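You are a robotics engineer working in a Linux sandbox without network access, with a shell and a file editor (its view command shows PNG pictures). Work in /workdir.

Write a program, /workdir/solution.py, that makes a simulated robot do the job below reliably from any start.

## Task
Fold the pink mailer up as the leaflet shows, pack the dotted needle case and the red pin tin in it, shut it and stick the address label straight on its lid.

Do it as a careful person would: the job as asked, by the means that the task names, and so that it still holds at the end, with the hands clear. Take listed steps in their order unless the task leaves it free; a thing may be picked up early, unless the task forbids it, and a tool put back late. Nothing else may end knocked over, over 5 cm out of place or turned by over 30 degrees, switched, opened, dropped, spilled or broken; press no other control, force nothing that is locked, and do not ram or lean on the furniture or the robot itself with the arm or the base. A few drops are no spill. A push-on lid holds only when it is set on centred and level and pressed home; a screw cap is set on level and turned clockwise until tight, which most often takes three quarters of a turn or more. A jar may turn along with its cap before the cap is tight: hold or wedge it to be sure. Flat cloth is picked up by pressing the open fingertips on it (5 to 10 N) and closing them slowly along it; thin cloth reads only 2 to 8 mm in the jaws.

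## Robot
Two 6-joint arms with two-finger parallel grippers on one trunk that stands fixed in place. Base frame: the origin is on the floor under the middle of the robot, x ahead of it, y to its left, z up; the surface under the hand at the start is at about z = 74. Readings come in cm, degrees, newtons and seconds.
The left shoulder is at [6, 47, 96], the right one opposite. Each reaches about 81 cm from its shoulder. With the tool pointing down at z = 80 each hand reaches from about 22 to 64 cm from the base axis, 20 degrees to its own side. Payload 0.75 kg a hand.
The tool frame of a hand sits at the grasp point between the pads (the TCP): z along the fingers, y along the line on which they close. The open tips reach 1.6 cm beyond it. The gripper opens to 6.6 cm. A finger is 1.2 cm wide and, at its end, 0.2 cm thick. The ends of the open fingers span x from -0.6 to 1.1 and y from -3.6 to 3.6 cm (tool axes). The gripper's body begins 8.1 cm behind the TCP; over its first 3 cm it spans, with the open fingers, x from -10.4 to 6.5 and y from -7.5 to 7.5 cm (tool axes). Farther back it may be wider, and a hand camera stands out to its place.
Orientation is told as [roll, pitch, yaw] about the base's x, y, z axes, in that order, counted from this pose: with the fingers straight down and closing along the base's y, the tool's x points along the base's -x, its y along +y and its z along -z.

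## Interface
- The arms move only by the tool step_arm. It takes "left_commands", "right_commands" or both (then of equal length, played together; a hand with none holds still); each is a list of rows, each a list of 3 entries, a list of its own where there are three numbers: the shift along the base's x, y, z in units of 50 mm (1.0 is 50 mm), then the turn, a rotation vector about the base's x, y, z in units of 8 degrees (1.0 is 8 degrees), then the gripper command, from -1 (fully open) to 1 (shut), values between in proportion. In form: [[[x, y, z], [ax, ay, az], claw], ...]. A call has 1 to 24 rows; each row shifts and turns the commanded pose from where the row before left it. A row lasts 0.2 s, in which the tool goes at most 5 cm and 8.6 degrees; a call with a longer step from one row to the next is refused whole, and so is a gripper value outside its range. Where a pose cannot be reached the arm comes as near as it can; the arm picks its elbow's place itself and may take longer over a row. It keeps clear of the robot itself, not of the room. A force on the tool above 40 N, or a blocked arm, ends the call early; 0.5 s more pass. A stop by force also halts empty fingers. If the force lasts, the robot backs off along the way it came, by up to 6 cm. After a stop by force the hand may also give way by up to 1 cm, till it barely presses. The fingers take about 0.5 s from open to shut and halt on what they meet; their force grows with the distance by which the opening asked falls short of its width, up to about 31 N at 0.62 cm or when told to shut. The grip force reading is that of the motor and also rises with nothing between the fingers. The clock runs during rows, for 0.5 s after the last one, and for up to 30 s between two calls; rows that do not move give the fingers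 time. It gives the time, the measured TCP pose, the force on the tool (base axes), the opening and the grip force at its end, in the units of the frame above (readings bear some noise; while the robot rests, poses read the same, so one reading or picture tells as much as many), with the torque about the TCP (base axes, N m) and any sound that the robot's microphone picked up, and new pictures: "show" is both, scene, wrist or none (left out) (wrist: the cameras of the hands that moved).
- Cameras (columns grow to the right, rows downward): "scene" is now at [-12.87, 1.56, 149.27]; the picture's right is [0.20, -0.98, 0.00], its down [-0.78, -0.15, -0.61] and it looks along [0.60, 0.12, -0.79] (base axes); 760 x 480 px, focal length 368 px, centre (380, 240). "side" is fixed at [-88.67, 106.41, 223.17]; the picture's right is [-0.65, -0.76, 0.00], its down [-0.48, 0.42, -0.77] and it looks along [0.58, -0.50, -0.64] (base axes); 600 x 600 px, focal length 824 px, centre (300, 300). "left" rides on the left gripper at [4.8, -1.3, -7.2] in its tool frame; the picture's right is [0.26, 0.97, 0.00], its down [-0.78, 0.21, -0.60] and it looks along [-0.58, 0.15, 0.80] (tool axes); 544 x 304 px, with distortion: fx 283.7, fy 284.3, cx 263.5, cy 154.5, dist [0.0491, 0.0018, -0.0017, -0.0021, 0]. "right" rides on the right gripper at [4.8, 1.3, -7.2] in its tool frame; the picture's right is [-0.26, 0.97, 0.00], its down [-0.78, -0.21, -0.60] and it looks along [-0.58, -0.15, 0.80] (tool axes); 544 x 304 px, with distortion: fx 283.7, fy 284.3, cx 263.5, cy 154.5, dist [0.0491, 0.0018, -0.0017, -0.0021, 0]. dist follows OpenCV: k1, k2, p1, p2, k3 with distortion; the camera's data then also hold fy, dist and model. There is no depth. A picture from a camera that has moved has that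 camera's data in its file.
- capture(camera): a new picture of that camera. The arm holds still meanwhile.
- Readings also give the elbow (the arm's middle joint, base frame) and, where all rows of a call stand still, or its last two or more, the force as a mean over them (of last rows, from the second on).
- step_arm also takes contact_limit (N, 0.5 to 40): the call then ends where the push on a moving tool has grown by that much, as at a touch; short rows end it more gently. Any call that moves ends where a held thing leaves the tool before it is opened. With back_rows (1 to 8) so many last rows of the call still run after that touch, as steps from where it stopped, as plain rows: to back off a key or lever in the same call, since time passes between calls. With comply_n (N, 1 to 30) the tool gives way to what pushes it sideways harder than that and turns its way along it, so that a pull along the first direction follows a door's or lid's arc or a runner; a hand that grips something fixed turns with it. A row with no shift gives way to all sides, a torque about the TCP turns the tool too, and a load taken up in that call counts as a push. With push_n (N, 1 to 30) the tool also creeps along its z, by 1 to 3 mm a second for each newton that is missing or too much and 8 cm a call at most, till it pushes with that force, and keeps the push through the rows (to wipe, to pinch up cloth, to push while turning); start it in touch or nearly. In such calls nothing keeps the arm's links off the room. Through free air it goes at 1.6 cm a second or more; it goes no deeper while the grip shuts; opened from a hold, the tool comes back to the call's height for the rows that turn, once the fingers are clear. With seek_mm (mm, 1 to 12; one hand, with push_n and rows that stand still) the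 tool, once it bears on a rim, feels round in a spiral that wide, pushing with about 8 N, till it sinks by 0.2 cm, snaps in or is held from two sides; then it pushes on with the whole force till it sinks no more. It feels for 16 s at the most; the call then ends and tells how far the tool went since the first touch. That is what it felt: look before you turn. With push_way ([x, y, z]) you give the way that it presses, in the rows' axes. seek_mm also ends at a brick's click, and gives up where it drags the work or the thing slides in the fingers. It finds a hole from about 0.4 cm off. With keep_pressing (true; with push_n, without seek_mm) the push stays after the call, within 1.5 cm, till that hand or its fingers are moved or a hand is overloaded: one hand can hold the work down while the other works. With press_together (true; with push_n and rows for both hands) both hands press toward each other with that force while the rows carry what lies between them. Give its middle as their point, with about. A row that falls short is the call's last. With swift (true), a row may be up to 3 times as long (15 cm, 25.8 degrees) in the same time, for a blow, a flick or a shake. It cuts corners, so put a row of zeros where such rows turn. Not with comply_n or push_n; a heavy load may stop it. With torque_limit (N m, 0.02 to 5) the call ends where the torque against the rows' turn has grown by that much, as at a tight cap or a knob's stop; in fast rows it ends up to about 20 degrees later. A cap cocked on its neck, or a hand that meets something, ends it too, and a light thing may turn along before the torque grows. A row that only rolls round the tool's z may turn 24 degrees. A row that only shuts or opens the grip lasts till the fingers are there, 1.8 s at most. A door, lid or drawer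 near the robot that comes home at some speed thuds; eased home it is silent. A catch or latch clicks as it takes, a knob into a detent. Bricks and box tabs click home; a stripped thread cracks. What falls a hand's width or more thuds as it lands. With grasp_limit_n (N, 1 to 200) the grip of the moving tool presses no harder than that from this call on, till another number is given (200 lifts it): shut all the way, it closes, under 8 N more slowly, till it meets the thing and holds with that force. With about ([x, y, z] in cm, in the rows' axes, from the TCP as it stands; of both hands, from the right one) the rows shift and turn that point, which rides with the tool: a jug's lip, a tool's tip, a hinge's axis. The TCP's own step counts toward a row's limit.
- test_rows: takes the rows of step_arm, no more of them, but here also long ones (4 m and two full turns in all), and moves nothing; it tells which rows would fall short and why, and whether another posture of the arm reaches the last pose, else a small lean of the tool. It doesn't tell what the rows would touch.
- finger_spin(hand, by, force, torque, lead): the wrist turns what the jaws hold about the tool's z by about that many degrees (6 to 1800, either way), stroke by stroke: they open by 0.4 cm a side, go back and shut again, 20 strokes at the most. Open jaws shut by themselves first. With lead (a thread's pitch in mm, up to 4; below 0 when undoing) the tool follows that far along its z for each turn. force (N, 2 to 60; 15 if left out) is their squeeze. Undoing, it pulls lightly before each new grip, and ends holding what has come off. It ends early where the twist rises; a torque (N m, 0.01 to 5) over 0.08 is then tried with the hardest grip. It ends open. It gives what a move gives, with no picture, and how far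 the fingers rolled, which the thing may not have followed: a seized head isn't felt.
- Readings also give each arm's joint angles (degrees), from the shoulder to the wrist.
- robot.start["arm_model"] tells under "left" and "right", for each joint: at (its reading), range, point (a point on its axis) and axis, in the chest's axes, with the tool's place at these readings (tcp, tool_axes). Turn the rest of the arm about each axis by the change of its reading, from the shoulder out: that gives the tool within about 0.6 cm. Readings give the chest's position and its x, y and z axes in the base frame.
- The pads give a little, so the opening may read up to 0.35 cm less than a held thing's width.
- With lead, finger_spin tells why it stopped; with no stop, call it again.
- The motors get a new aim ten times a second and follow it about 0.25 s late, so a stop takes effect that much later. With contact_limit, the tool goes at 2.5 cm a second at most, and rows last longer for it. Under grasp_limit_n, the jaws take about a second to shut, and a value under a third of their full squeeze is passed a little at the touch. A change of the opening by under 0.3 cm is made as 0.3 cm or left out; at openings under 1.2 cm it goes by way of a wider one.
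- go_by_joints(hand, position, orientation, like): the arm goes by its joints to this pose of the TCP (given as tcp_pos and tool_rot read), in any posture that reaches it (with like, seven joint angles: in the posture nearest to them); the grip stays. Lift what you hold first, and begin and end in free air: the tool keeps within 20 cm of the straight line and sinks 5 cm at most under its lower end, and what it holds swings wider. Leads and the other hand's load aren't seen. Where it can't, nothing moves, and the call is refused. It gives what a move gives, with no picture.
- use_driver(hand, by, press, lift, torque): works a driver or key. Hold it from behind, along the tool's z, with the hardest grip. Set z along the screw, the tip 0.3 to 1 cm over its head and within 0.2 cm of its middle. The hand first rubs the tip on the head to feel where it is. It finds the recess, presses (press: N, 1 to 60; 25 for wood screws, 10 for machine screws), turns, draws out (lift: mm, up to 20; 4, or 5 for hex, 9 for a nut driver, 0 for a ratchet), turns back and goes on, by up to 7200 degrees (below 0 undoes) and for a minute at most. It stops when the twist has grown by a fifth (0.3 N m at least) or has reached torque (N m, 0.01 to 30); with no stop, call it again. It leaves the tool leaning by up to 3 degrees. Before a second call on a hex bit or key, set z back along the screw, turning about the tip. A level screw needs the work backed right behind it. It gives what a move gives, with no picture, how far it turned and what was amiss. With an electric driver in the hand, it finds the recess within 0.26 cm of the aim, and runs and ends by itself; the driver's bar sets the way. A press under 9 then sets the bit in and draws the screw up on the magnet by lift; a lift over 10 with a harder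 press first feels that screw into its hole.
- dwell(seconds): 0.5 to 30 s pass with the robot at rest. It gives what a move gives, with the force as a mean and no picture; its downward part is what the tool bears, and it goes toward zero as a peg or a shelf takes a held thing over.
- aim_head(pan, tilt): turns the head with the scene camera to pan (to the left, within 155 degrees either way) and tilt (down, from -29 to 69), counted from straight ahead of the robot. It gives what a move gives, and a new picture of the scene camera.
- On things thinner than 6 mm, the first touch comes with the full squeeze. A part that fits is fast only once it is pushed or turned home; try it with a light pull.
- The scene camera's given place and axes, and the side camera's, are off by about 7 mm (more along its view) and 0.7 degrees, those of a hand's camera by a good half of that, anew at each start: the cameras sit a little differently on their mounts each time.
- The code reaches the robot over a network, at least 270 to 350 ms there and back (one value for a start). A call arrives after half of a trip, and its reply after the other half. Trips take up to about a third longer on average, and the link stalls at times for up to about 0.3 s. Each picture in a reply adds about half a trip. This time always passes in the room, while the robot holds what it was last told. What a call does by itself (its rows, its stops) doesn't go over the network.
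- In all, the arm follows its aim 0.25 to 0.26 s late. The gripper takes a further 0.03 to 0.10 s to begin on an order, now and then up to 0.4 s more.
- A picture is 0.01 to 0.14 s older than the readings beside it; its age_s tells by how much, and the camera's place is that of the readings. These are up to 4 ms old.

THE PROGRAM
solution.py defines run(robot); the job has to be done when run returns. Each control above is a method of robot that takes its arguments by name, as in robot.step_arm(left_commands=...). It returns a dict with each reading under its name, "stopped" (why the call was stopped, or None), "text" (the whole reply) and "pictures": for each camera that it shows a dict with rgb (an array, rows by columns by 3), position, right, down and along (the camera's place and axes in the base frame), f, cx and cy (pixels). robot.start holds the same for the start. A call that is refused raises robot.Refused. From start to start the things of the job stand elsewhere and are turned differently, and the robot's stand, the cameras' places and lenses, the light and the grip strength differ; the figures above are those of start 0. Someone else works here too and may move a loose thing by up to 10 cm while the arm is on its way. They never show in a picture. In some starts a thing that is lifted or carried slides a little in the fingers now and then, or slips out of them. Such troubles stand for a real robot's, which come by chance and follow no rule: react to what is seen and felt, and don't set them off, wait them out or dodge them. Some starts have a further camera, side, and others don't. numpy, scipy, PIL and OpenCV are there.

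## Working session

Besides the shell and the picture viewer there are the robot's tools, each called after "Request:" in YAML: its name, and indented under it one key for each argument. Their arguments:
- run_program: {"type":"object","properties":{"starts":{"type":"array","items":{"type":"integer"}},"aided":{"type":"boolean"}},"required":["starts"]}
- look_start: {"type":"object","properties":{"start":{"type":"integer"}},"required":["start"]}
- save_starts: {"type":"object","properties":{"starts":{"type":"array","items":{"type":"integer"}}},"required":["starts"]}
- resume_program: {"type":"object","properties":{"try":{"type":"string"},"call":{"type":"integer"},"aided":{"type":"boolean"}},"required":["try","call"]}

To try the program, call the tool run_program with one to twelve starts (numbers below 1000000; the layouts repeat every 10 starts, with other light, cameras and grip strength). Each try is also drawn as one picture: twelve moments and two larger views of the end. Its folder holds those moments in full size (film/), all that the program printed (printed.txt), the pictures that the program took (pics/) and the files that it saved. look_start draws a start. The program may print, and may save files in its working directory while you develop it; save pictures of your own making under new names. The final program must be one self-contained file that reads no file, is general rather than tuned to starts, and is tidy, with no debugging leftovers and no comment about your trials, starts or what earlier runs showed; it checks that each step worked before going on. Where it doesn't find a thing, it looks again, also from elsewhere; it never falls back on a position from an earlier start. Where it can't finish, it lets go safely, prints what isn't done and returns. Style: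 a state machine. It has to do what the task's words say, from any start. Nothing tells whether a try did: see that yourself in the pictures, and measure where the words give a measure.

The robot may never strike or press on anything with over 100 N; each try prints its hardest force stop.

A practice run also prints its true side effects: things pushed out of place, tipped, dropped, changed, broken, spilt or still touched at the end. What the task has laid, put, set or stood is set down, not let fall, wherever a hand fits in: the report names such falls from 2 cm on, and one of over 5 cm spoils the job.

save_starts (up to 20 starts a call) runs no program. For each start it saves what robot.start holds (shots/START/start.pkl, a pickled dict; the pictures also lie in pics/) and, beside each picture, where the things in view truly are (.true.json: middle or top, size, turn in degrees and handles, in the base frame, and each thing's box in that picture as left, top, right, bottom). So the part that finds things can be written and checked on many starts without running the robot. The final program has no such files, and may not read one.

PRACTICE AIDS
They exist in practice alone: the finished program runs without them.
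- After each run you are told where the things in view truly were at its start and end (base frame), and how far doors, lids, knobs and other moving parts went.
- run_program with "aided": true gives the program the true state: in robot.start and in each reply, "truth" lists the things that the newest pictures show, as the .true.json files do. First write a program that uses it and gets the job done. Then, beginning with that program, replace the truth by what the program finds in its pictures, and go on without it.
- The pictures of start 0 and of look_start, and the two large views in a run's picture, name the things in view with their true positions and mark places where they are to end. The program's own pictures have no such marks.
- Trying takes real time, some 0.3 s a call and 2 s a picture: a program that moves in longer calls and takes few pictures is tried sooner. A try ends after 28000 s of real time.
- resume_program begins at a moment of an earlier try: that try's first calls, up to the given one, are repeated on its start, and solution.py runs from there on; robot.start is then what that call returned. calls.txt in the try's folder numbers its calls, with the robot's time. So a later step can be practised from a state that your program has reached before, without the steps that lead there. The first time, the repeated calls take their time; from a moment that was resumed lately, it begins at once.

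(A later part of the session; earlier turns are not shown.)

```bash
cd /workdir/dev; cat job.py; cat arm.py
```

```text
# ------------------------------------------------------- the state machine

MIDDLE = vec(35.5, -1.5)                # where both arms reach all round the mailer
EAR_HOLD = ("back ear", -1)


class Job(Packer):
    """Each state does one step, measures the outcome, and tells if it worked."""

    def __init__(self, robot):
        super().__init__(robot)
        self.visits = dict.fromkeys(STATES, 0)
        self.board = None               # the middle of the board, which the flat mailer shows
        self.carrying = False           # the left hand holds a thing
        self.has_label = False          # the right hand holds the label

    def get_bearings(self):
        if not self.survey():
            return False
        view, self.blocks = self.view("scene"), self.blocks[:1]
        self.things = [thing for thing in (spot(name, view, self.level) for name in BERTHS) if thing]
        label = spot("label", view, self.level + FEEDER) or self.find("label")
        if label is None:
            return False
        self.blocks.append((label.place + (-1.5, -6, -12), label.place + (10.5, 6, 0)))
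        self.board = self.box.at(0, 7.35)
        self.report("things", label.place, [thing.place for thing in self.things])
        return self.calibrate()

    def station(self):
        """A place on the board for the flat mailer, near the middle, with room for a hand at its right flap."""
        def cost(place):
            card = Mailer(place, SQUARE, np.zeros(len(CREASES))).edges()[0]
            return 0.03 * abs(place[1] - MIDDLE[1]) + crowding(card, self.blocks, self.things)

        x, least = max(MIDDLE[0], self.board[0] - 10), self.blocks[1][1][1] + 26
        return min((vec(x, y, self.box.place[2]) for y in least + np.arange(0, 12, 0.5)), key=cost)

    def raised(self, name):
        return self.box.angle[name] + (self.box.angle["rim", name[1]] if name[0] == "inner" else 0) > 11

    def handle(self, stops):
        """The hand and the flap by which the mailer can be dragged farthest, the left back ear if that will do."""
        options = []
        for arm, name, aside in ((self.left, EAR_HOLD, 7.1), (self.left, ("inner", -1), 0), (self.right, ("inner", 1), 0),
                                 (self.left, "front", 3.2), (self.right, "front", 3.2), (self.left, ("inner", 1), 0)):
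            lift = 4 if self.raised(name) else self.lift_plan(arm, name, aside)[0]
            share = len(self.take_plan(arm, name, aside, stops)[1]) / len(stops)
            options.append((min(lift, 3.6) + share, arm, name, aside))
            if lift > 3.6 and share == 1:
                break
        return max(options, key=lambda option: option[0])[1:]

    def place_mailer(self):
        goal = self.station()
        arm, name, aside = self.handle(self.route(goal))
        self.report("place", goal, arm.name, name)
        self.travel({self.other(arm): self.rest_pose(self.other(arm))})
        if not self.raised(name) and not self.lift_edge(arm, name, aside):
            self.look()
            return False
        R, stops = self.take_plan(arm, name, aside, self.route(goal))
        taken = self.take_flap(arm, name, aside, R)
        if taken and stops:
            self.drag(arm, stops)
        self.grip(arm, jaws(4.5))
        self.leave(arm)
        self.look({name: (22, 8), ("outer", name[1]): (8, 6)} if name[0] == "inner" else {name: (43, 8)}, shift=1.5, twist=5)
        return self.box.angle[EAR_HOLD] > 25 and self.stands_at(goal, 3, 9)

    def stands_at(self, place, shift, twist):
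        return np.linalg.norm((self.box.place - place)[:2]) < shift and abs(wrap(self.box.yaw - SQUARE)) < twist

    def lift_flaps(self):
        flaps = ((self.right, "front", 3.2), (self.right, ("inner", 1), 0), (self.left, ("inner", -1), 0))
        for arm, name, aside in flaps:
            if not self.raised(name):
                if not self.lift_edge(arm, name, aside):
                    break
                if name != "front":
                    self.travel({arm: self.look_pose(-arm.side)})
        self.look()
        return all(self.raised(name) for _, name, _ in flaps)

    def fold_front(self):
        self.bend_front(150)
        self.look({"front": (91, 8), ("front ear", 1): (-15, 10), ("front ear", -1): (-15, 10)}, {"front": (None, 12)})
        return self.box.angle["front"] > 70

    def fold_back(self):
        self.bend_back(162)
        self.look({"back": (84, 8), EAR_HOLD: (3, 10), ("back ear", 1): (-3, 4), "lid": (-3, 6), "front": (None, 5)},
                  {"back": (None, 12), EAR_HOLD: (None, 10)}, shift=1.5, twist=6)
        return self.box.angle["back"] > 70

    def fold_ears(self, s):
        ears = [("back ear", s), ("front ear", s)]
        self.bend_ears(s, [ear for ear in ears if self.box.angle[ear] < 60])
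        self.look({"back": (None, 4), "front": (None, 4), ("wing", s): (0, 4)})
        return min(self.box.angle[ear] for ear in ears) > 60

    def fold_side(self, s):
        creases = ("outer", s), ("rim", s), ("inner", s)
        for wall in ("back", "front"):
            if self.box.angle[wall] < 83:
                self.square_wall(wall, s)
        if self.box.angle["outer", s] < 35:
            self.raise_side(s)
        else:
            self.travel({self.hand(s): self.look_pose(s)})
            self.approach({self.hand(-s): self.hold_base(s)}, {self.hand(-s): SHUT}, 8)
            self.press(self.hand(-s))
        clicked = self.roll_side(s)
        walls = {"back": (None, 4), "front": (None, 4), ("back ear", s): (90, 2), ("front ear", s): (90, 2)}
        latched, curled = dict(zip(creases, ((90, 2), (80, 2), (100, 2)))), {name: (48, 10) for name in creases}
        self.look(*[{**walls, **shape} for shape in ((latched, curled) if clicked else (curled, latched))], shift=1.5, twist=5)
        return clicked and min(self.box.angle[name] for name in creases) > 70

    def centre_box(self):
        goal = vec(max(MIDDLE[0], self.board[0] - 12), MIDDLE[1], self.box.place[2])
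        if self.stands_at(goal, 2.2, 6):
            return True
        if self.hold_side(-1):
            self.drag(self.left, [(goal, SQUARE)])
        self.let_go(self.left)
        self.look()
        return self.stands_at(goal, 2.2, 6)

    def outside(self, name):
        """The thing of this name if it is seen outside the box."""
        thing = self.find(name)
        return thing if thing and (np.abs(self.box.local(thing.place)[:2]) > (HALF_U, HALF_V + 1)).any() else None

    def pack(self, name):
        arm, thing = self.left, self.outside(name)
        if thing is None:
            self.look()
            return self.lies_inside(arm, name)
        if not self.pick(arm, thing):
            self.let_go(arm, GAPE, 9)
            return False
        self.carrying = True
        self.stow(arm, name)
        self.carrying = False
        packed = self.lies_inside(arm, name) or self.outside(name) is None
        self.look()
        return packed

    def fold_wing(self, s):
        if self.hold_side(-s):
            self.bend_wing(s, 130)
            if s > 0 and self.box.angle["tuck"] < 35:
                self.bend_tuck(s, 100)
        self.let_go(self.hand(-s))
        self.look({"lid": (None, 6)})
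        return self.box.angle["wing", s] > 55

    def fold_tuck(self):
        if self.box.angle["tuck"] < 35 or self.box.angle["lid"] > 15:
            if self.hold_side(-1):
                self.bend_tuck(1, 100)
            self.let_go(self.left)
            self.look({"lid": (None, 6)})
        return self.box.angle["tuck"] > 35 and self.box.angle["lid"] < 15

    def square_wings(self):
        self.squeeze_wings(162)
        self.look({"lid": (None, 8)}, shift=1.5, twist=5)
        return min(self.box.angle["wing", s] for s in (-1, 1)) > 86

    def shut_box(self):
        self.shut_lid(1)
        self.look({"lid": (88, 5), "tuck": (92, 2)}, {"lid": (52, 8), "tuck": (43, 10)}, shift=1.5, twist=5)
        return self.box.angle["lid"] > 80

    def fetch_label(self):
        if not self.has_label:
            label = self.find("label")
            self.has_label = label is not None and self.take_label(self.right, label)
        return self.has_label

    def stick_label(self):
        laid = self.lay_label(self.right, self.left)
        self.has_label = False
        return laid

    def finish_label(self):
        label = self.smooth_label(self.left, self.right)
        self.look()
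        return (label is not None and abs((label.yaw - self.box.yaw) % 180 - 90) < 8
                and self.box.angle["lid"] > 80)

    def get_clear(self):
        """Sets down what the left hand carries, lets go of the mailer and draws both hands up."""
        if self.carrying and self.left.width > 4:
            self.set_aside(self.left)
        self.carrying = False
        for arm in self.arms:
            grip = SHUT if self.has_label and arm is self.right else jaws(arm.width + 1.5)
            tip, R = arm.pose()
            rise = max(self.level + 12 - tip[2], 0)
            away = tip + min(rise, 6) * unit(Z - 3 * R[:, 2])
            self.insist(arm, Way(push=np.zeros(3)), Way(grip=grip, rows=3), Way(away), Way(vec(*away[:2], tip[2] + rise)))

    def work(self, state="get bearings"):
        """Goes through the states; gives the one that could not be done, or None."""
        stopped = False
        while state:
            step, arguments, onward, back, tries = STATES[state]
            self.visits[state] += 1
            if self.visits[state] > tries:
                break
            self.report("##", state)
            try:
                if stopped:
                    self.get_clear()
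                    if self.board is not None and not self.has_label:
                        self.look({name: (None, 8) for name in CREASES}, shift=2, twist=6)
                stopped = False
                state = onward if step(self, *arguments) else back or state
            except (Stopped, self.robot.Refused) as stop:
                self.report("STOP", stop)
                stopped, state = True, back or state
            except Lost:
                break
            self.checkpoint(state, stopped)
        return state

    def retire(self):
        """Ends with both hands open, high up and to the sides."""
        self.has_label = False
        for _ in range(3):
            try:
                self.get_clear()
                self.travel({arm: self.rest_pose(arm) for arm in self.arms}, OPEN)
                return
            except (Stopped, self.robot.Refused):
                continue


# state: (step, its arguments, the next state, the state after a failure if not the same, tries)
STATES = {
    "get bearings": (Job.get_bearings, (), "place the mailer", None, 3),
    "place the mailer": (Job.place_mailer, (), "lift the flaps", None, 7),
    "lift the flaps": (Job.lift_flaps, (), "fold the front wall", None, 7),
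    "fold the front wall": (Job.fold_front, (), "fold the back wall", "lift the flaps", 3),
    "fold the back wall": (Job.fold_back, (), "fold the left ears", None, 3),
    "fold the left ears": (Job.fold_ears, (-1,), "fold the right ears", None, 3),
    "fold the right ears": (Job.fold_ears, (1,), "fold the left side", None, 3),
    "fold the left side": (Job.fold_side, (-1,), "fold the right side", None, 3),
    "fold the right side": (Job.fold_side, (1,), "centre the box", None, 3),
    "centre the box": (Job.centre_box, (), "pack the needle case", None, 5),
    "pack the needle case": (Job.pack, ("needle case",), "pack the pin tin", None, 6),
    "pack the pin tin": (Job.pack, ("pin tin",), "fold the left wing", None, 6),
    "fold the left wing": (Job.fold_wing, (-1,), "fold the right wing", None, 3),
    "fold the right wing": (Job.fold_wing, (1,), "fold the tuck", None, 3),
    "fold the tuck": (Job.fold_tuck, (), "square the wings", None, 6),
    "square the wings": (Job.square_wings, (), "shut the lid", None, 6),
    "shut the lid": (Job.shut_box, (), "fetch the label", "fold the tuck", 3),
    "fetch the label": (Job.fetch_label, (), "stick the label on", None, 4),
    "stick the label on": (Job.stick_label, (), "smooth the label", "fetch the label", 3),
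    "smooth the label": (Job.finish_label, (), None, None, 2),
}


def run(robot):
    job = Job(robot)
    stuck = job.work()
    job.retire()
    names = list(STATES)
    print("Not done: " + ", ".join(names[names.index(stuck):]) + "." if stuck else "The mailer is folded, packed, shut and labelled.")

# -------------------------------------------------------------------- arms

JOINTS = [0, 1, 3, 4, 5, 6]                             # the joints that move
PLAY = vec(0.14, 0.78, 0.43, 0.2, 0.2, 0.16)            # lag by friction, degrees
STIFFNESS = vec(1.2, 4.6, 4.0, 0.8, 1.5, 0.2)           # N m per degree


class Stopped(Exception):
    """The robot broke off a move."""


class Arm:
    """One arm: its kinematics, its last reading and what it has been told.

    Poses are those of the point between the fingertips. The joints truly
    stand at their readings plus `offset`, which the hand camera measures.
    """

    def __init__(self, name, start):
        model, chest = start["arm_model"][name], vec(*start["chest position"])
        self.name = name
        self.side = 1 if name == "left" else -1
        self.zero = np.array(model["at"])[JOINTS]
        self.limits = np.array(model["range"])[JOINTS]
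        self.points = np.array(model["point"])[JOINTS] + chest
        self.axes = np.array([unit(a) for a in np.array(model["axis"])[JOINTS]])
        self.home_R = orthonormal(np.array(model["tool_axes"]).T)
        self.home_tip = model["tcp"] + chest + self.home_R @ TIP
        self.offset = np.zeros(6)
        self.read(start)
        self.grip = jaws(self.width)
        self.goal, self.told, self.lead = self.q.copy(), self.q.copy(), np.zeros(6)
        self.push, self.trust = np.zeros(3), 0.0

    def forward(self, q):
        """Fingertip place, tool axes and Jacobian (per degree) at these angles."""
        R, t, points, axes = np.eye(3), np.zeros(3), [], []
        for point, axis, angle in zip(self.points, self.axes, q - self.zero):
            points.append(R @ point + t)
            axes.append(R @ axis)
            Q = turn(axis * angle)
            t, R = t + R @ (point - Q @ point), R @ Q
        tip, axes = R @ self.home_tip + t, np.array(axes)
        return tip, R @ self.home_R, np.vstack([np.radians(np.cross(axes, tip - points).T), axes.T])

    def inverse(self, tip, R, q):
        """Angles near q for a pose, or for the nearest that can be reached, and by how much they miss it."""
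        best, damping, (low, high) = None, 1e-4, self.limits.T
        for _ in range(40):
            at, axes, J = self.forward(q)
            miss = np.r_[tip - at, rotvec(R @ axes.T)]
            if best is None or miss @ miss < best[1] @ best[1] - 1e-5:
                best, damping = (q, miss, J), max(damping / 4, 1e-4)
            else:
                (q, miss, J), damping = best, damping * 10
            if np.abs(miss).max() < 5e-3 or damping > 1:
                break
            pull = J.T @ miss
            J = J * ~((q <= low) & (pull < 0) | (q >= high) & (pull > 0))
            step = np.linalg.solve(J.T @ J + damping * np.eye(6), J.T @ miss)
            q = np.clip(q + step * min(1, 15 / max(np.abs(step).max(), 1e-9)), low, high)
        return best[0], np.abs(best[1]).max()

    def read(self, reply):
        R = from_rpy(reply[self.name + "_tool_rot"])
        tip = reply[self.name + "_tcp_pos"] + R @ TIP
        self.q = self.inverse(tip, R, np.array(reply[self.name + "_joint angles"])[JOINTS])[0]
        self.force = vec(*reply[self.name + "_force"])
        self.width = reply[self.name + "_gripper_width"]

    def pose(self, q=None):
        return self.forward((self.q if q is None else q) + self.offset)[:2]

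    @property
    def tip(self):
        return self.pose()[0]

    @property
    def aimed(self):
        return self.pose(self.goal)

    def solve(self, tip, R, near):
        q, miss = self.inverse(tip, R, near + self.offset)
        return q - self.offset, miss

    def posture(self, tip, R):
        """Angles for a pose with the elbow up and the wrist least twisted, and their miss."""
        waist = self.side * np.degrees(np.arctan2(self.points[0][1] - tip[1], tip[0] - self.points[0][0]))
        guess = (waist, 35, 80, 0, 70) if R[2, 2] < -0.6 or R[0, 2] < 0.7 else (waist + 20, 20, 130, -100, 55)
        found = [self.solve(tip, R, vec(*guess, roll)) for roll in (-110, 0, 110)]
        return min(found, key=lambda option: option[1] + 1e-4 * np.abs(option[0][3:]).sum() + 0.04 * (option[0][4] < 0))

    def swing_to(self, tip, R):
        """Waypoints on a straight line to a pose, the wrist turning the way that its joints allow."""
        start, q = self.aimed[0], self.posture(tip, R)[0]
        parts = int(np.ceil(np.abs(q - self.goal).max() / 30 + 1e-6))
        return [Way(start + (tip - start) * k / parts, self.pose(self.goal + (q - self.goal) * k / parts)[1])
                for k in range(1, parts + 1)]

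    def tcp(self, q):
        tip, R, _ = self.forward(q)
        return tip - R @ TIP, R

    def bracing(self, q, push):
        """Joint offsets with which the tool exerts this force."""
        return np.degrees(self.forward(q)[2][:3].T @ push) / 100 / STIFFNESS

    def stiffness(self):
        """The force, per cm, with which the joints resist a shift of the fingertips."""
        J = self.forward(self.q)[2][:3]
        return np.linalg.inv(np.degrees(J / STIFFNESS) @ J.T / 100)


class Way:
    """A waypoint; what is left out stays. `push`, a force to exert there, ends when the hand moves on."""

    def __init__(self, tip=None, R=None, grip=None, push=None, rows=1):
        self.tip, self.R, self.grip, self.push, self.rows = tip, R, grip, push, rows


class Body:
    """Plays waypoints on both arms, leading each joint by its friction lag."""

    def __init__(self, robot):
        self.robot = robot
        self.left, self.right = self.arms = [Arm(name, robot.start) for name in HANDS]
        self.reply, self.clicks = robot.start, 0

    def other(self, arm):
        return self.right if arm is self.left else self.left

    def note(self, reply):
        self.reply = reply
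        self.clicks += bool(re.search(r"heard:.*click", reply["text"]))
        for arm in self.arms:
            arm.read(reply)
        return reply

    @staticmethod
    def spread(paths, step, swing):
        """Cuts lists of waypoints into rows that run together."""
        rows = {arm: [] for arm in paths}
        last = {arm: (*arm.aimed, arm.grip, arm.push) for arm in paths}
        longest = max(len(ways) for ways in paths.values())
        for ways in zip(*(ways + [Way()] * (longest - len(ways)) for ways in paths.values())):
            legs, count = {}, 1
            for arm, way in zip(paths, ways):
                tip, R, grip, push = last[arm]
                last[arm] = (tip if way.tip is None else way.tip, R if way.R is None else way.R,
                             grip if way.grip is None else way.grip,
                             push * (way.tip is None) if way.push is None else way.push)
                push = push * (way.tip is None or way.push is not None)
                legs[arm] = tip, last[arm][0] - tip, R, rotvec(last[arm][1] @ R.T), push
                count = max(count, way.rows, np.linalg.norm(legs[arm][1]) / step, np.linalg.norm(legs[arm][3]) / swing)
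            count = int(np.ceil(count - 0.01))
            for arm, (tip, shift, R, twist, push) in legs.items():
                rows[arm] += [(tip + shift * k, turn(twist * k) @ R, last[arm][2], push + (last[arm][3] - push) * k)
                              for k in np.arange(1, count + 1) / count]
        return rows

    def move(self, paths, step=3.0, swing=6.0, free=True, leading=20, holding=False, show=None, **options):
        """Runs {arm: [Way, ...]}.

        Unless a hand is `holding` something, the move goes on when card slides off the fingers.
        """
        plans = {}
        for arm, rows in self.spread(paths, step, swing).items():
            goal, lead, plans[arm] = arm.goal, arm.lead, []
            braced = goal + arm.bracing(goal, arm.push)
            for tip, R, grip, push in rows:
                goal, before = arm.solve(tip, R, goal)[0], braced
                braced = goal + arm.bracing(goal, push)
                lead = np.clip(lead + leading * (braced - before), -PLAY, PLAY)
                plans[arm].append((braced + lead, grip, goal, lead, push))
        idle = {arm: (arm.told, arm.grip, arm.goal, arm.lead, arm.push) for arm in self.arms if arm not in plans}
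        slips = 0
        while any(plans.values()):
            plans = self.limit_steps(plans)
            pictures = {"show": show} if show and all(len(plan) <= 24 for plan in plans.values()) else {}
            done = self.send({arm: plan[:24] for arm, plan in plans.items()}, {**options, **pictures})
            plans, stop = {arm: plan[done:] for arm, plan in plans.items()}, self.reply["stopped"]
            if stop and ("held thing" not in stop or holding or slips > 5):
                raise Stopped(stop)
            if stop:
                # The stop has taken the preload off both hands, so the idle one gets it back first.
                slips += 1
                plans = {arm: [(arm.told, arm.grip, arm.goal, arm.lead, arm.push)] * 2 + plan
                         for arm, plan in plans.items() if arm not in idle}
                rows = max(map(len, plans.values()))
                plans.update({arm: [entry] * rows for arm, entry in idle.items() if "push_n" not in options})
        for arm in paths if free else ():
            if not arm.push.any():
                arm.told = arm.told + (1 - arm.trust) * (arm.q - arm.goal)
                arm.trust = 0.6

    @staticmethod
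    def limit_steps(plans):
        """Splits rows that the leads have made longer than a row may be."""
        split = {arm: [] for arm in plans}
        for entries in zip(*plans.values()):
            before = {arm: split[arm][-1][0] if split[arm] else arm.told for arm in plans}
            parts = 1
            for arm, entry in zip(plans, entries):
                (p0, R0), (p1, R1) = arm.tcp(before[arm]), arm.tcp(entry[0])
                parts = max(parts, np.linalg.norm(p1 - p0) / 4.7, np.linalg.norm(rotvec(R1 @ R0.T)) / 8.2)
            parts = int(np.ceil(parts))
            for arm, (told, *rest) in zip(plans, entries):
                split[arm] += [(before[arm] + (told - before[arm]) * k / parts, *rest) for k in range(1, parts + 1)]
        return split

    def send(self, plans, options):
        """Plays up to 24 rows; gives how many of them were finished."""
        commands = {}
        for arm, plan in plans.items():
            poses = [arm.tcp(q) for q in [arm.told] + [entry[0] for entry in plan]]
            commands[arm.name + "_commands"] = [
                [((p1 - p0) / 5).tolist(), (rotvec(R1 @ R0.T) / 8).tolist(), float(entry[1])]
                for (p0, R0), (p1, R1), entry in zip(poses, poses[1:], plan)]
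        reply = self.note(self.robot.step_arm(**commands, **options))
        row = int(re.search(r"in row (\d+)|$", reply["stopped"]).group(1) or 1) if reply["stopped"] else 25
        for arm, plan in plans.items():
            arm.told, arm.grip, arm.goal, arm.lead, arm.push = plan[min(row, len(plan)) - 1]
            arm.trust *= "push_n" not in options
        for arm in self.arms:
            if reply["stopped"] or arm.name + " hand out of reach" in reply["text"]:
                arm.goal, arm.told, arm.lead, arm.push, arm.trust = arm.q.copy(), arm.q.copy(), np.zeros(6), np.zeros(3), 0.0
        return row - 1

    def grip(self, arm, grip, limit=None):
        """Works the jaws alone and waits for them."""
        options = {} if limit is None else {"grasp_limit_n": limit}
        arm.grip = grip
        self.note(self.robot.step_arm(**{arm.name + "_commands": [[[0, 0, 0], [0, 0, 0], grip]]}, **options))

    def go(self, arm, *ways, **options):
        self.move({arm: list(ways)}, **options)

    def insist(self, arm, *ways):
        """Runs a way out of contact, taking it up again from its second point if the robot breaks it off."""
        try:
            self.go(arm, *ways)
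        except Stopped:
            self.go(arm, *ways[1:])
```

```bash
cd /workdir/dev; cat model.py base.py dbg.py mk.sh st.sh tr.py lg.py ed.py; cat geo.py room.py
```

```text
# ------------------------------------------------------------------ mailer
# Card coordinates, cm: u along the base's long side, v towards the lid.

SKIN = 0.14                             # half the card's thickness
HALF_U, HALF_V = 8.3, 5.15              # the base, from its middle to the creases
WALL, EAR_U, EAR, LID, TUCK = 5.46, 7.95, 4.72, 9.88, 4.82
RIM_U, INNER_U, FLAP_U, WING_U, WING = 13.85, 14.52, 19.69, 7.25, 4.49


def blank_panels():
    """name: (parent, a point of the crease, the way out from it, outline)."""
    def whole(half):
        return half + [(-u, v) for u, v in half[::-1]]

    def strip(u0, v0, u1, v1):
        return [(u0, -v0), (u1, -v1), (u1, v1), (u0, v0)]

    panels = {
        "base": (None, (0, 0), (0, 1), whole([(8.3, -5.15), (8.3, 5.15)])),
        "front": ("base", (0, -5.15), (0, -1), whole([(7.95, -5.15), (7.95, -10.6), (1.15, -10.6), (0.6, -9.65)])),
        "back": ("base", (0, 5.15), (0, 1), whole([(7.95, 5.15), (7.95, 10.62)])),
        "lid": ("back", (0, 10.62), (0, 1), whole([(7.25, 10.62), (7.25, 20.5)])),
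        "tuck": ("lid", (0, 20.5), (0, 1), whole([(6.72, 20.5), (6.7, 23.58), (6.03, 24.75), (4.9, 25.32)])),
    }
    ear = [(7.95, 5.42), (12.67, 5.42), (12.68, 8.8), (10.17, 10.27), (7.95, 10.4)]
    wing = [(7.25, 10.75), (9.03, 11.47), (10.52, 13.04), (11.73, 15.0), (11.74, 18.27), (7.25, 19.85)]
    for s in (1, -1):
        for kind, parent, u, outline in (
                ("outer", "base", HALF_U, strip(HALF_U, 5.3, RIM_U, 5.3)),
                ("rim", ("outer", s), RIM_U, strip(RIM_U, 4.9, INNER_U, 4.87)),
                ("inner", ("rim", s), INNER_U, strip(INNER_U, 4.87, FLAP_U, 4.58)),
                ("front ear", "front", EAR_U, [(u, -v) for u, v in ear]),
                ("back ear", "back", EAR_U, ear),
                ("wing", "lid", WING_U, wing)):
            panels[kind, s] = (parent, (s * u, 0), (s, 0), [(s * a, b) for a, b in outline])
    return panels


PANELS = blank_panels()
NAMES = list(PANELS)
CREASES = NAMES[1:]


def inside_outline(outline, point):
    return cv2.pointPolygonTest(np.float32(outline), (float(point[0]), float(point[1])), False) > 0


def edge_samples():
    """Points along all panel edges: panel, place, outward normal, and if it is a cut."""
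    rows = []
    for k, name in enumerate(NAMES):
        outline = np.array(PANELS[name][3], float)
        kin = [p[3] for other, p in PANELS.items() if name == p[0] or other == PANELS[name][0]]
        for a, b in zip(outline, np.roll(outline, -1, axis=0)):
            length = np.linalg.norm(b - a)
            normal = vec(b[1] - a[1], a[0] - b[0]) / length
            normal *= -1 if inside_outline(outline, (a + b) / 2 + 0.05 * normal) else 1
            for along in np.linspace(0.3, length - 0.3, int(length / 0.45)) if length > 1 else ():
                point = a + (b - a) * along / length
                rows.append((k, *point, 0, *normal, 0, not any(inside_outline(o, point + 0.05 * normal) for o in kin)))
    rows = np.array(rows, float)
    return rows[:, 0].astype(int), rows[:, 1:4], rows[:, 4:7], rows[:, 7] > 0


def panel_chart():
    """Which panel lies at each point of the flat blank, 20 cells to the cm."""
    chart = np.full((760, 840), -1, np.int16)
    for k, name in enumerate(NAMES):
        cv2.fillPoly(chart, [np.round((np.array(PANELS[name][3]) + (21, 12)) * 20).astype(np.int32)], k)
    return chart


EDGE_PANEL, EDGE_POINT, EDGE_NORMAL, EDGE_CUT = edge_samples()
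CHART = panel_chart()
RIMS = {name: np.concatenate([np.linspace((*a, 0), (*b, 0), 5) for a, b in zip(outline, outline[1:] + outline[:1])])
        for name, (_, _, _, outline) in PANELS.items()}


class Mailer:
    """The mailer in one shape: place and yaw of its base, and its crease angles."""

    def __init__(self, place, yaw, angles):
        self.place, self.yaw, self.angle = np.array(place, float), float(yaw), dict(zip(CREASES, angles))
        self.R = turn(Z * yaw)
        self.u, self.v = self.R[:, 0], self.R[:, 1]
        self.frames, self.hinges, self.chains = {"base": (self.R, self.place)}, {}, {"base": []}
        for name in CREASES:
            parent, point, out, _ = PANELS[name]
            (R, t), point, axis = self.frames[parent], vec(*point, 0), np.cross(vec(*out, 0), Z)
            Q = turn(axis * self.angle[name])
            self.frames[name] = R @ Q, t + R @ (point - Q @ point)
            self.hinges[name] = R @ point + t, R @ axis
            self.chains[name] = self.chains[parent] + [name]

    def bent(self, angles):
        return Mailer(self.place, self.yaw, [angles.get(name, self.angle[name]) for name in CREASES])

    def at(self, u, v, z=0.0, panel="base"):
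        """Where a point given in card coordinates is."""
        R, t = self.frames[panel]
        return R @ vec(u, v, z) + t

    def way(self, u, v, z):
        """A direction given in the base's axes."""
        return self.R @ vec(u, v, z)

    def local(self, point):
        return (point - self.place) @ self.R

    def edges(self):
        """Edge samples in the room: place, outward normal, normal of the face."""
        R = np.array([self.frames[name][0] for name in NAMES])[EDGE_PANEL]
        t = np.array([self.frames[name][1] for name in NAMES])[EDGE_PANEL]
        return np.einsum("nij,nj->ni", R, EDGE_POINT) + t, np.einsum("nij,nj->ni", R, EDGE_NORMAL), R[:, :, 2]

    def cast(self, origin, rays):
        """How far along each ray the first panel lies (inf for none), and which it is."""
        depth, panel = np.full(rays.shape[:-1], np.inf), np.full(rays.shape[:-1], -1)
        for k, name in enumerate(NAMES):
            R, t = self.frames[name]
            start, way = (origin - t) @ R, rays @ R
            far = (np.copysign(SKIN, start[2]) - start[2]) / np.where(np.abs(way[..., 2]) < 1e-6, 1e-6, way[..., 2])
            column = np.clip((start[0] + far * way[..., 0] + 21) * 20 + 0.5, 0, 839).astype(int)
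            row = np.clip((start[1] + far * way[..., 1] + 12) * 20 + 0.5, 0, 759).astype(int)
            hit = (CHART[row, column] == k) & (far > 0) & (far < depth)
            depth[hit], panel[hit] = far[hit], k
        return depth, panel

# --------------------------------------------------------------------- job

class Lost(Exception):
    """The mailer cannot be made out from anywhere."""


def leaning(up, x):
    """Tool axes for a hand that stands along `up` from its fingertips."""
    return aim(-np.asarray(up, float), x)


def gaze(arm, target, R, distance):
    """Where the fingertips go for the hand camera to have the target between them."""
    return target - distance * R @ vec(-0.45, 0.13 * arm.side, 0.88)


class Base(Body):
    def __init__(self, robot):
        super().__init__(robot)
        self.belief = Belief()
        self.blocks = [(vec(-30, -70, 70), vec(18, 70, 83.3))]
        self.things = []

    @property
    def box(self):
        return self.belief.box

    def adopt(self, belief):
        self.belief = belief
        for arm in self.arms:
            arm.offset = belief.state[JOINT[arm.name]].copy()

    def report(self, *words):
        pass

    def view(self, name):
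        """The newest picture of a camera, taken now if the last move gave none."""
        picture = self.reply.get("pictures", {}).get(name)
        if picture is None:
            picture = self.robot.capture(camera=name)["pictures"][name]
        view = View(name, picture, {arm.name: arm for arm in self.arms}.get(name))
        view.correct(self.belief.state)
        return view

    def rest_pose(self, arm):
        return vec(27, 38 * arm.side, 97), leaning(Z, -X)

    def travel(self, poses, grip=None, **options):
        """Takes hands to {arm: (tip, R)} on straight lines and lets them settle."""
        paths = {arm: arm.swing_to(*pose) + [Way(rows=1)] for arm, pose in poses.items()}
        for ways in paths.values():
            ways[0].grip = grip
        self.move(paths, step=4.5, swing=8, **options)

    @property
    def level(self):
        """The height of the board."""
        return self.box.place[2] - SKIN

    def survey(self):
        """Finds the mailer with the head, the hands drawn aside."""
        self.travel({arm: self.rest_pose(arm) for arm in self.arms}, OPEN)
        for pan, tilt in ((0, 52), (12, 58), (-12, 46)):
            self.note(self.robot.aim_head(pan=pan, tilt=tilt))
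            share = self.belief.search(self.view("scene"))
            self.report("head", round(share, 2), self.belief.state[POSE])
            if share > FITS:
                return True
        return False

    def calibrate(self):
        """Shows the mailer to both hand cameras in several postures, which tells the errors of arms and cameras."""
        place, shares = np.clip(self.box.place, (30, -7, 0), (41, 7, 200)), []
        for lean, x, out in ((vec(0, 0.5, 1), -X, 4), (vec(-0.1, 0.1, 1), Y, 13), (vec(0.1, 0.2, 1), X, 11),
                             (vec(0.35, 0.6, 1), Y, 6), (vec(-0.3, -0.1, 1), -X, 12)):
            poses = {}
            for arm in self.arms:
                mirror = vec(1, arm.side, 1)
                R = leaning(lean * mirror, x * mirror)
                tip = gaze(arm, place + (2, out * arm.side, 0), R, 14)
                poses[arm] = vec(tip[0], arm.side * max(arm.side * tip[1], 12 + arm.side * place[1]), max(tip[2], 86)), R
            self.travel(poses, show="wrist")
            shares.append([self.belief.observe([self.view(arm.name)], reach=60) for arm in self.arms])
            self.adopt(self.belief)
        self.report("calibrate", np.array(shares).T.ravel())
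        return (np.array(shares) > FITS).sum(0).min() >= 3
ARM_MODEL={'left': {'at': [42.39, 14.3, 0.0, 82.33, 0.0, 84.36, 42.16], 'range': [[-175.0, 175.0], [-104.0, 70.0], [0.0, 0.0], [2.0, 178.0], [-175.0, 175.0], [-105.0, 126.0], [-175.0, 175.0]], 'point': [[6.0, 47.0, -4.8], [6.0, 47.0, 0.0], [6.0, 47.0, 0.0], [15.73, 38.11, 27.6], [30.41, 24.72, 25.29], [37.74, 18.02, 24.14], [37.61, 18.15, 13.66]], 'axis': [[0.0, 0.0, -1.0], [0.6742, 0.7386, 0.0], [0.0, 0.0, 0.0], [0.6742, 0.7386, 0.0], [-0.7336, 0.6697, 0.1155], [0.6742, 0.7386, 0.0], [0.0128, -0.0117, 0.9999]], 'slides': [False, False, False, False, False, False, False], 'tcp': [37.49, 18.26, 4.16], 'tool_axes': [[-0.9999, 0.0032, 0.0121], [0.0033, 0.9999, 0.0116], [-0.012, 0.0117, -0.9999]]}, 'right': {'at': [51.75, 15.18, 0.0, 77.61, 0.17, 88.13, 51.47], 'range': [[-175.0, 175.0], [-104.0, 70.0], [0.0, 0.0], [2.0, 178.0], [-175.0, 175.0], [-105.0, 126.0], [-175.0, 175.0]], 'point': [[6.0, -47.0, -4.81], [6.0, -47.0, 0.0], [6.0, -47.0, 0.0], [14.42, -36.32, 27.39], [26.79, -20.63, 26.42], [32.97, -12.79, 25.93], [32.84, -12.9, 15.46]], 'axis': [[0.0, 0.0, 1.0], [-0.7853, 0.6191, 0.0], [0.0, 0.0, 0.0], [-0.7853, 0.6191, 0.0], [0.6184, 0.7844, -0.0487], [-0.7852, 0.6192, 0.003], [-0.0123, -0.0108, -0.9999]], 'slides': [False, False, False, False, False, False, False], 'tcp': [32.73, -13.0, 5.96], 'tool_axes': [[-0.9999, -0.0038, 0.0116], [-0.004, 0.9999, -0.0107], [-0.0115, -0.0108, -0.9999]]}}
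import time,pickle
np.set_printoptions(precision=2,suppress=True,linewidth=200)
LOG=[];T={}
KNOWN={'t','taken','chest position','chest axes','head pan, tilt'}|{h+'_'+k for h in HANDS for k in ['tcp_pos','tool_rot','force','wrist_torque','gripper_width','gripper_force','joint angles','elbow']}
class Spy:
    def __init__(s,r): s.r=r; s.start=dict(r.start); print('model' if 'arm_model' in s.start else 'nomodel',end=' '); s.start.setdefault('arm_model',ARM_MODEL); s.Refused=r.Refused; s.log('start',r.start,{})
    def log(s,n,r,k):
        T['now']=set()
        for t in r.get('truth') or []: T[t['name']]=t; T['now'].add(t['name'])
        LOG.append({a:(v if a!='pictures' else {c:{a:b for a,b in p.items() if a!='rgb'} for c,p in v.items()}) for a,v in r.items()}); LOG[-1].update(real=time.time(),call=n,args=k)
        for l in r['text'].split('\n'):
            if l.split(':')[0] in KNOWN or any(w in l for w in('joints allow','mean force','still pressing','changed by as much','stops so far')): continue
            print('   !',len(LOG)-1,l[:200])
        return r
    def __getattr__(s,n): return lambda **k:s.log(n,getattr(s.r,n)(**k),k)
def tstate():
    if 'pink mailer' not in T: return ''
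    m=T['pink mailer']; ab=lambda n:''.join(w[0] for w in n.split()[2:]).upper()
    return f"M{m['centre']}{m['yaw']:.0f}/{m['tilt']} "+' '.join(f"{ab(n)}={T[n]['now']:.0f}" for n in sorted(T['now']) if 'now' in T[n] and abs(T[n]['now'])>1.5)
WATCH=[]
def watch():
    t=T.get(WATCH[0]); m=T.get('pink mailer')
    if not t or not m: return ''
    c,u,v=tframe(); d=vec(*t['centre'])-c
    return f"{'' if WATCH[0] in T['now'] else 'old '}{t['centre']} uvz{vec(d@u,d@v,d[2])} yaw{t['yaw']-m['yaw']:.0f}/{t['tilt']} M{m['centre']}{m['yaw']:.0f}"
def tframe():
    m=T['pink mailer']; c=vec(*m['centre']); c[2]=74.9; y=m['yaw']
    return c,vec(cos(y),sin(y),0),vec(-sin(y),cos(y),0)
def run(robot):
    import sys,traceback
    old=sys.stdout; sys.stdout=open('out.txt','w'); t0=time.time()
    try: main(Spy(robot))
    except Exception as e: print('EXC',repr(e),[(f.name,f.lineno) for f in traceback.extract_tb(e.__traceback__)[1:]])
    finally:
        print('real',round(time.time()-t0)); sys.stdout.close(); sys.stdout=old
        pickle.dump(LOG,open('log.pkl','wb'))
class Dev(Job):
    def report(self,*w):
        if w[0]=='##':
            WATCH[:]=[v for k,v in (('needle','dotted needle case'),('pin tin','red pin tin'),('label','address label')) if k in w[1]]
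            print('##',w[1],'n',len(LOG)-1+OFFSET[0],'t',round(self.reply['t'])); return
        print(*w, '|',tstate() if not WATCH or w[0]=='look' else watch()) if T else print(*w)
        if w[0]=='look':
            b=self.box; print('     n',len(LOG)-1+OFFSET[0],'t',round(self.reply['t']),b.place,round(b.yaw,1),{short(n):round(a) for n,a in b.angle.items() if abs(a)>2})
    def checkpoint(self,state,stopped):
        if not stopped and state: save(self,state)
def main(robot):
    j=Dev(robot); state=restore(j) or 'get bearings'
    if 'tweak' in globals(): state=tweak(j,state) or state
    stuck=j.work(state); j.retire(); print('END',stuck,{k:v for k,v in j.visits.items() if v>1},round(j.reply['t']))
dry_main=main
def short(n): return n if isinstance(n,str) else 'LR'[n[1]>0]+''.join(w[0] for w in n[0].split())
OFFSET=[0]
def save(j,stage):
    if 'DRY' in globals(): return
    last=max(i for i,r in enumerate(LOG) if r['call']!='capture')
    extra={k:v for k,v in vars(j).items() if k not in('robot','left','right','arms','reply','belief','things')}; extra['things']=[]
    pickle.dump(dict(t=j.reply['t'],tip=j.reply['left_tcp_pos'],stage=stage,call=last+OFFSET[0],state=j.belief.state,cover=j.belief.cover,arms=[dict(vars(a)) for a in j.arms],extra=extra),open(f'ck_{last+OFFSET[0]:03}_{stage.replace(" ","_")}.pkl','wb'))
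def restore(j):
    import base64,zlib
    if 'DRY' in globals() or j.reply['t']<1: return None
    c=min(pickle.loads(zlib.decompress(base64.b64decode(CK))),key=lambda c:abs(c['t']-j.reply['t'])+np.abs(np.subtract(c['tip'],j.reply['left_tcp_pos'])).sum())
    j.belief.state,j.belief.cover=c['state'],c['cover']; vars(j).update(c['extra']); OFFSET[0]=c['call']
    for a,v in zip(j.arms,c['arms']): vars(a).update(v)
    print('restored',c['stage'],c['call'],c['t'],j.reply['t']); return c['stage']
#!/bin/bash
cd /workdir; python3 dev/build.py geo.py arm.py room.py model.py sight.py base.py fold.py lid.py things.py pack.py job.py dbg.py "$@"
#!/bin/bash
# st.sh run starts state_regex [visit] : log lines of one visit of a state; G = lines to drop, K = lines to keep
cd /workdir; for s in ${2//,/ }; do echo "== $s"; awk -v p="$3" -v n="${4:-1}" '/^##/{on=0; if($0~p){c++; if(c==n||n==0)on=1}} on' runs/$1_start$s/out.txt | sed -E "s/np.float64//g; s/, 75\.[01]\]/]/; s/  */ /g; s/\[ /[/g; s/ \]/]/g; s/'//g; s/\/0 / /; s/ \(the readings are from.*//; s/the force on the tool passed its limit at//${X:+; $X}" | grep -v "${G:-^XXX}" | grep "${K:-.}" | cut -c1-${W:-190} | head -${N:-99}; done
# tr.py run_start a:b NAMES : true crease angles per call
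import sys,pickle,numpy as np
np.set_printoptions(precision=2,suppress=True)
def series(run):
    L=pickle.load(open(f'/workdir/runs/{run}/log.pkl','rb')); out=[]
    for r in L:
        T={''.join(w[0] for w in t['name'].split()[2:]).upper():t['now'] for t in r.get('truth') or [] if 'now' in t}
        T['M']=next((t for t in r.get('truth') or [] if t['name']=='pink mailer'),None); out.append(T)
    return L,out
if __name__=='__main__':
    L,S=series(sys.argv[1]); a,b=map(int,sys.argv[2].split(':'))
    for i in range(a,min(b,len(L))): print(i,round(L[i]['t']),' '.join(f"{n}={S[i][n]:.0f}" for n in sys.argv[3].split(',') if n in S[i]))
import pickle,sys,numpy as np
np.set_printoptions(precision=2,suppress=True,linewidth=220)
L=pickle.load(open(f'/workdir/runs/{sys.argv[1]}/log.pkl','rb'))
a,b=map(int,sys.argv[2].split(':')); hs=[h for h in('left','right') if len(sys.argv)<4 or h[0] in sys.argv[3]]
for i,r in list(enumerate(L))[a:b]:
    if 't' not in r or 'left_tcp_pos' not in r: print(i,r['call']); continue
    print(i,round(r['t'],1),*[f"{h[0]}{np.array(r[h+'_tcp_pos'])}F{np.array(r[h+'_force']).round().astype(int)}w{r[h+'_gripper_width']}/{r[h+'_gripper_force']}" for h in hs],r['stopped'] or '')
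def sub(f,a,b,n=1):
    f='/workdir/dev/'+f; s=open(f).read(); assert s.count(a)>=1,(f,a); assert n==0 or s.count(a)==1,(f,a,'many'); open(f,'w').write(s.replace(a,b))
def between(f,a,b,new):
    f='/workdir/dev/'+f; s=open(f).read(); i=s.index(a); j=s.index(b,i) if b else len(s); open(f,'w').write(s[:i]+new+s[j:])
import copy
import re

import cv2
import numpy as np
from scipy import ndimage
from scipy.optimize import least_squares

HANDS = ("left", "right")
X, Y, Z = np.eye(3)
DOWN = np.diag([-1.0, 1.0, -1.0])       # tool axes at roll = pitch = yaw = 0
TIP = np.array([0.3, 0.0, 1.6])         # middle of the fingertips in the tool frame, cm
GAPE = 6.6                              # widest opening of the jaws, cm
OPEN, SHUT = -1.0, 1.0


# ---------------------------------------------------------------- geometry

def vec(*parts):
    return np.array(parts, float)


def unit(v):
    return np.asarray(v, float) / np.linalg.norm(v)


def turn(rotvec):
    """Rotation matrix of a rotation vector in degrees."""
    return cv2.Rodrigues(np.radians(np.asarray(rotvec, float)))[0]


def rotvec(R):
    """Rotation vector, in degrees, of a rotation matrix."""
    w = vec(R[2, 1] - R[1, 2], R[0, 2] - R[2, 0], R[1, 0] - R[0, 1]) / 2
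    s, c = np.linalg.norm(w), (np.trace(R) - 1) / 2
    if s < 1e-6:
        return np.degrees(w if c > 0 else cv2.Rodrigues(R)[0].ravel())
    return np.degrees(w / s * np.arctan2(s, c))


def from_rpy(rpy):
    return turn(Z * rpy[2]) @ turn(Y * rpy[1]) @ turn(X * rpy[0]) @ DOWN


def to_rpy(R):
    M = R @ DOWN.T
    return np.degrees([np.arctan2(M[2, 1], M[2, 2]), -np.arcsin(M[2, 0]), np.arctan2(M[1, 0], M[0, 0])])


def aim(z, x):
    """Tool axes with the fingers along z and the hand camera on the side of x."""
    z = unit(z)
    x = unit(x - z * (x @ z))
    return np.column_stack([x, np.cross(z, x), z])


def orthonormal(M):
    U, _, Vt = np.linalg.svd(np.asarray(M, float))
    return U @ Vt


def wrap(angle):
    return (angle + 180) % 360 - 180


def sin(angle):
    return np.sin(np.radians(angle))


def cos(angle):
    return np.cos(np.radians(angle))


def jaws(width):
    """Gripper command for an opening in cm."""
    return float(np.clip(1 - 2 * width / GAPE, -1, 1))


# --------------------------------------------------------------- clearance

def hull(tip, R, width=GAPE):
    """Points on a hand that stands at this pose."""
    points = [(x, side * (width / 2 + 0.2 * back), back) for side in (-1, 1) for back in range(0, 10, 2)
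              for x in (-0.6 - 0.35 * back, 0.6 + 0.15 * back)]
    points += [(x, y, back) for x in (-3, 2.3) for y in np.linspace(-7.5, 7.5, 9) for back in (9.7, 12)]
    points += [(x, y, back) for y in (-2.3, 0, 2.3) for x, back in (
        (4, 8.3), (6.2, 8.3), (6.2, 10.3), (-6, 13), (-8.7, 11.5), (-10.6, 12.3), (-9.7, 14.5), (-6, 15.5))]
    points += [(x, y, back) for x in (-3, 3) for y in (-3, 3) for back in range(14, 27, 3)]
    return tip + (np.array(points) * (1, 1, -1)) @ R.T


def gap(points, others):
    return float(np.sqrt(((points[:, None] - others) ** 2).sum(-1).min()))


def ease(arm, tip, R):
    """Degrees by which a pose keeps the joints off their ends and the wrist off straight."""
    q, miss = arm.posture(tip, R)
    return float(min(np.abs(q[:, None] - arm.limits).min(), abs(q[4])) - 20 * miss)


def clearance(points, blocks):
    """Least distance of these points from boxes given as (low corner, high corner)."""
    return min(float(np.linalg.norm(np.maximum(np.maximum(low - points, points - high), 0), axis=1).min())
               for low, high in blocks)


def crowding(cards, blocks, things):
    """How badly each set of points on the board runs into blocks and, less so, into loose things."""
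    cost = sum(np.maximum(2 - np.maximum(low - cards, cards - high)[..., :2].max(-1).min(-1), 0) for low, high in blocks)
    for thing in things:
        cost = cost + 0.25 * np.maximum(thing.radius + 0.5 - np.linalg.norm(cards - thing.place, axis=-1).min(-1), 0)
    return cost
```

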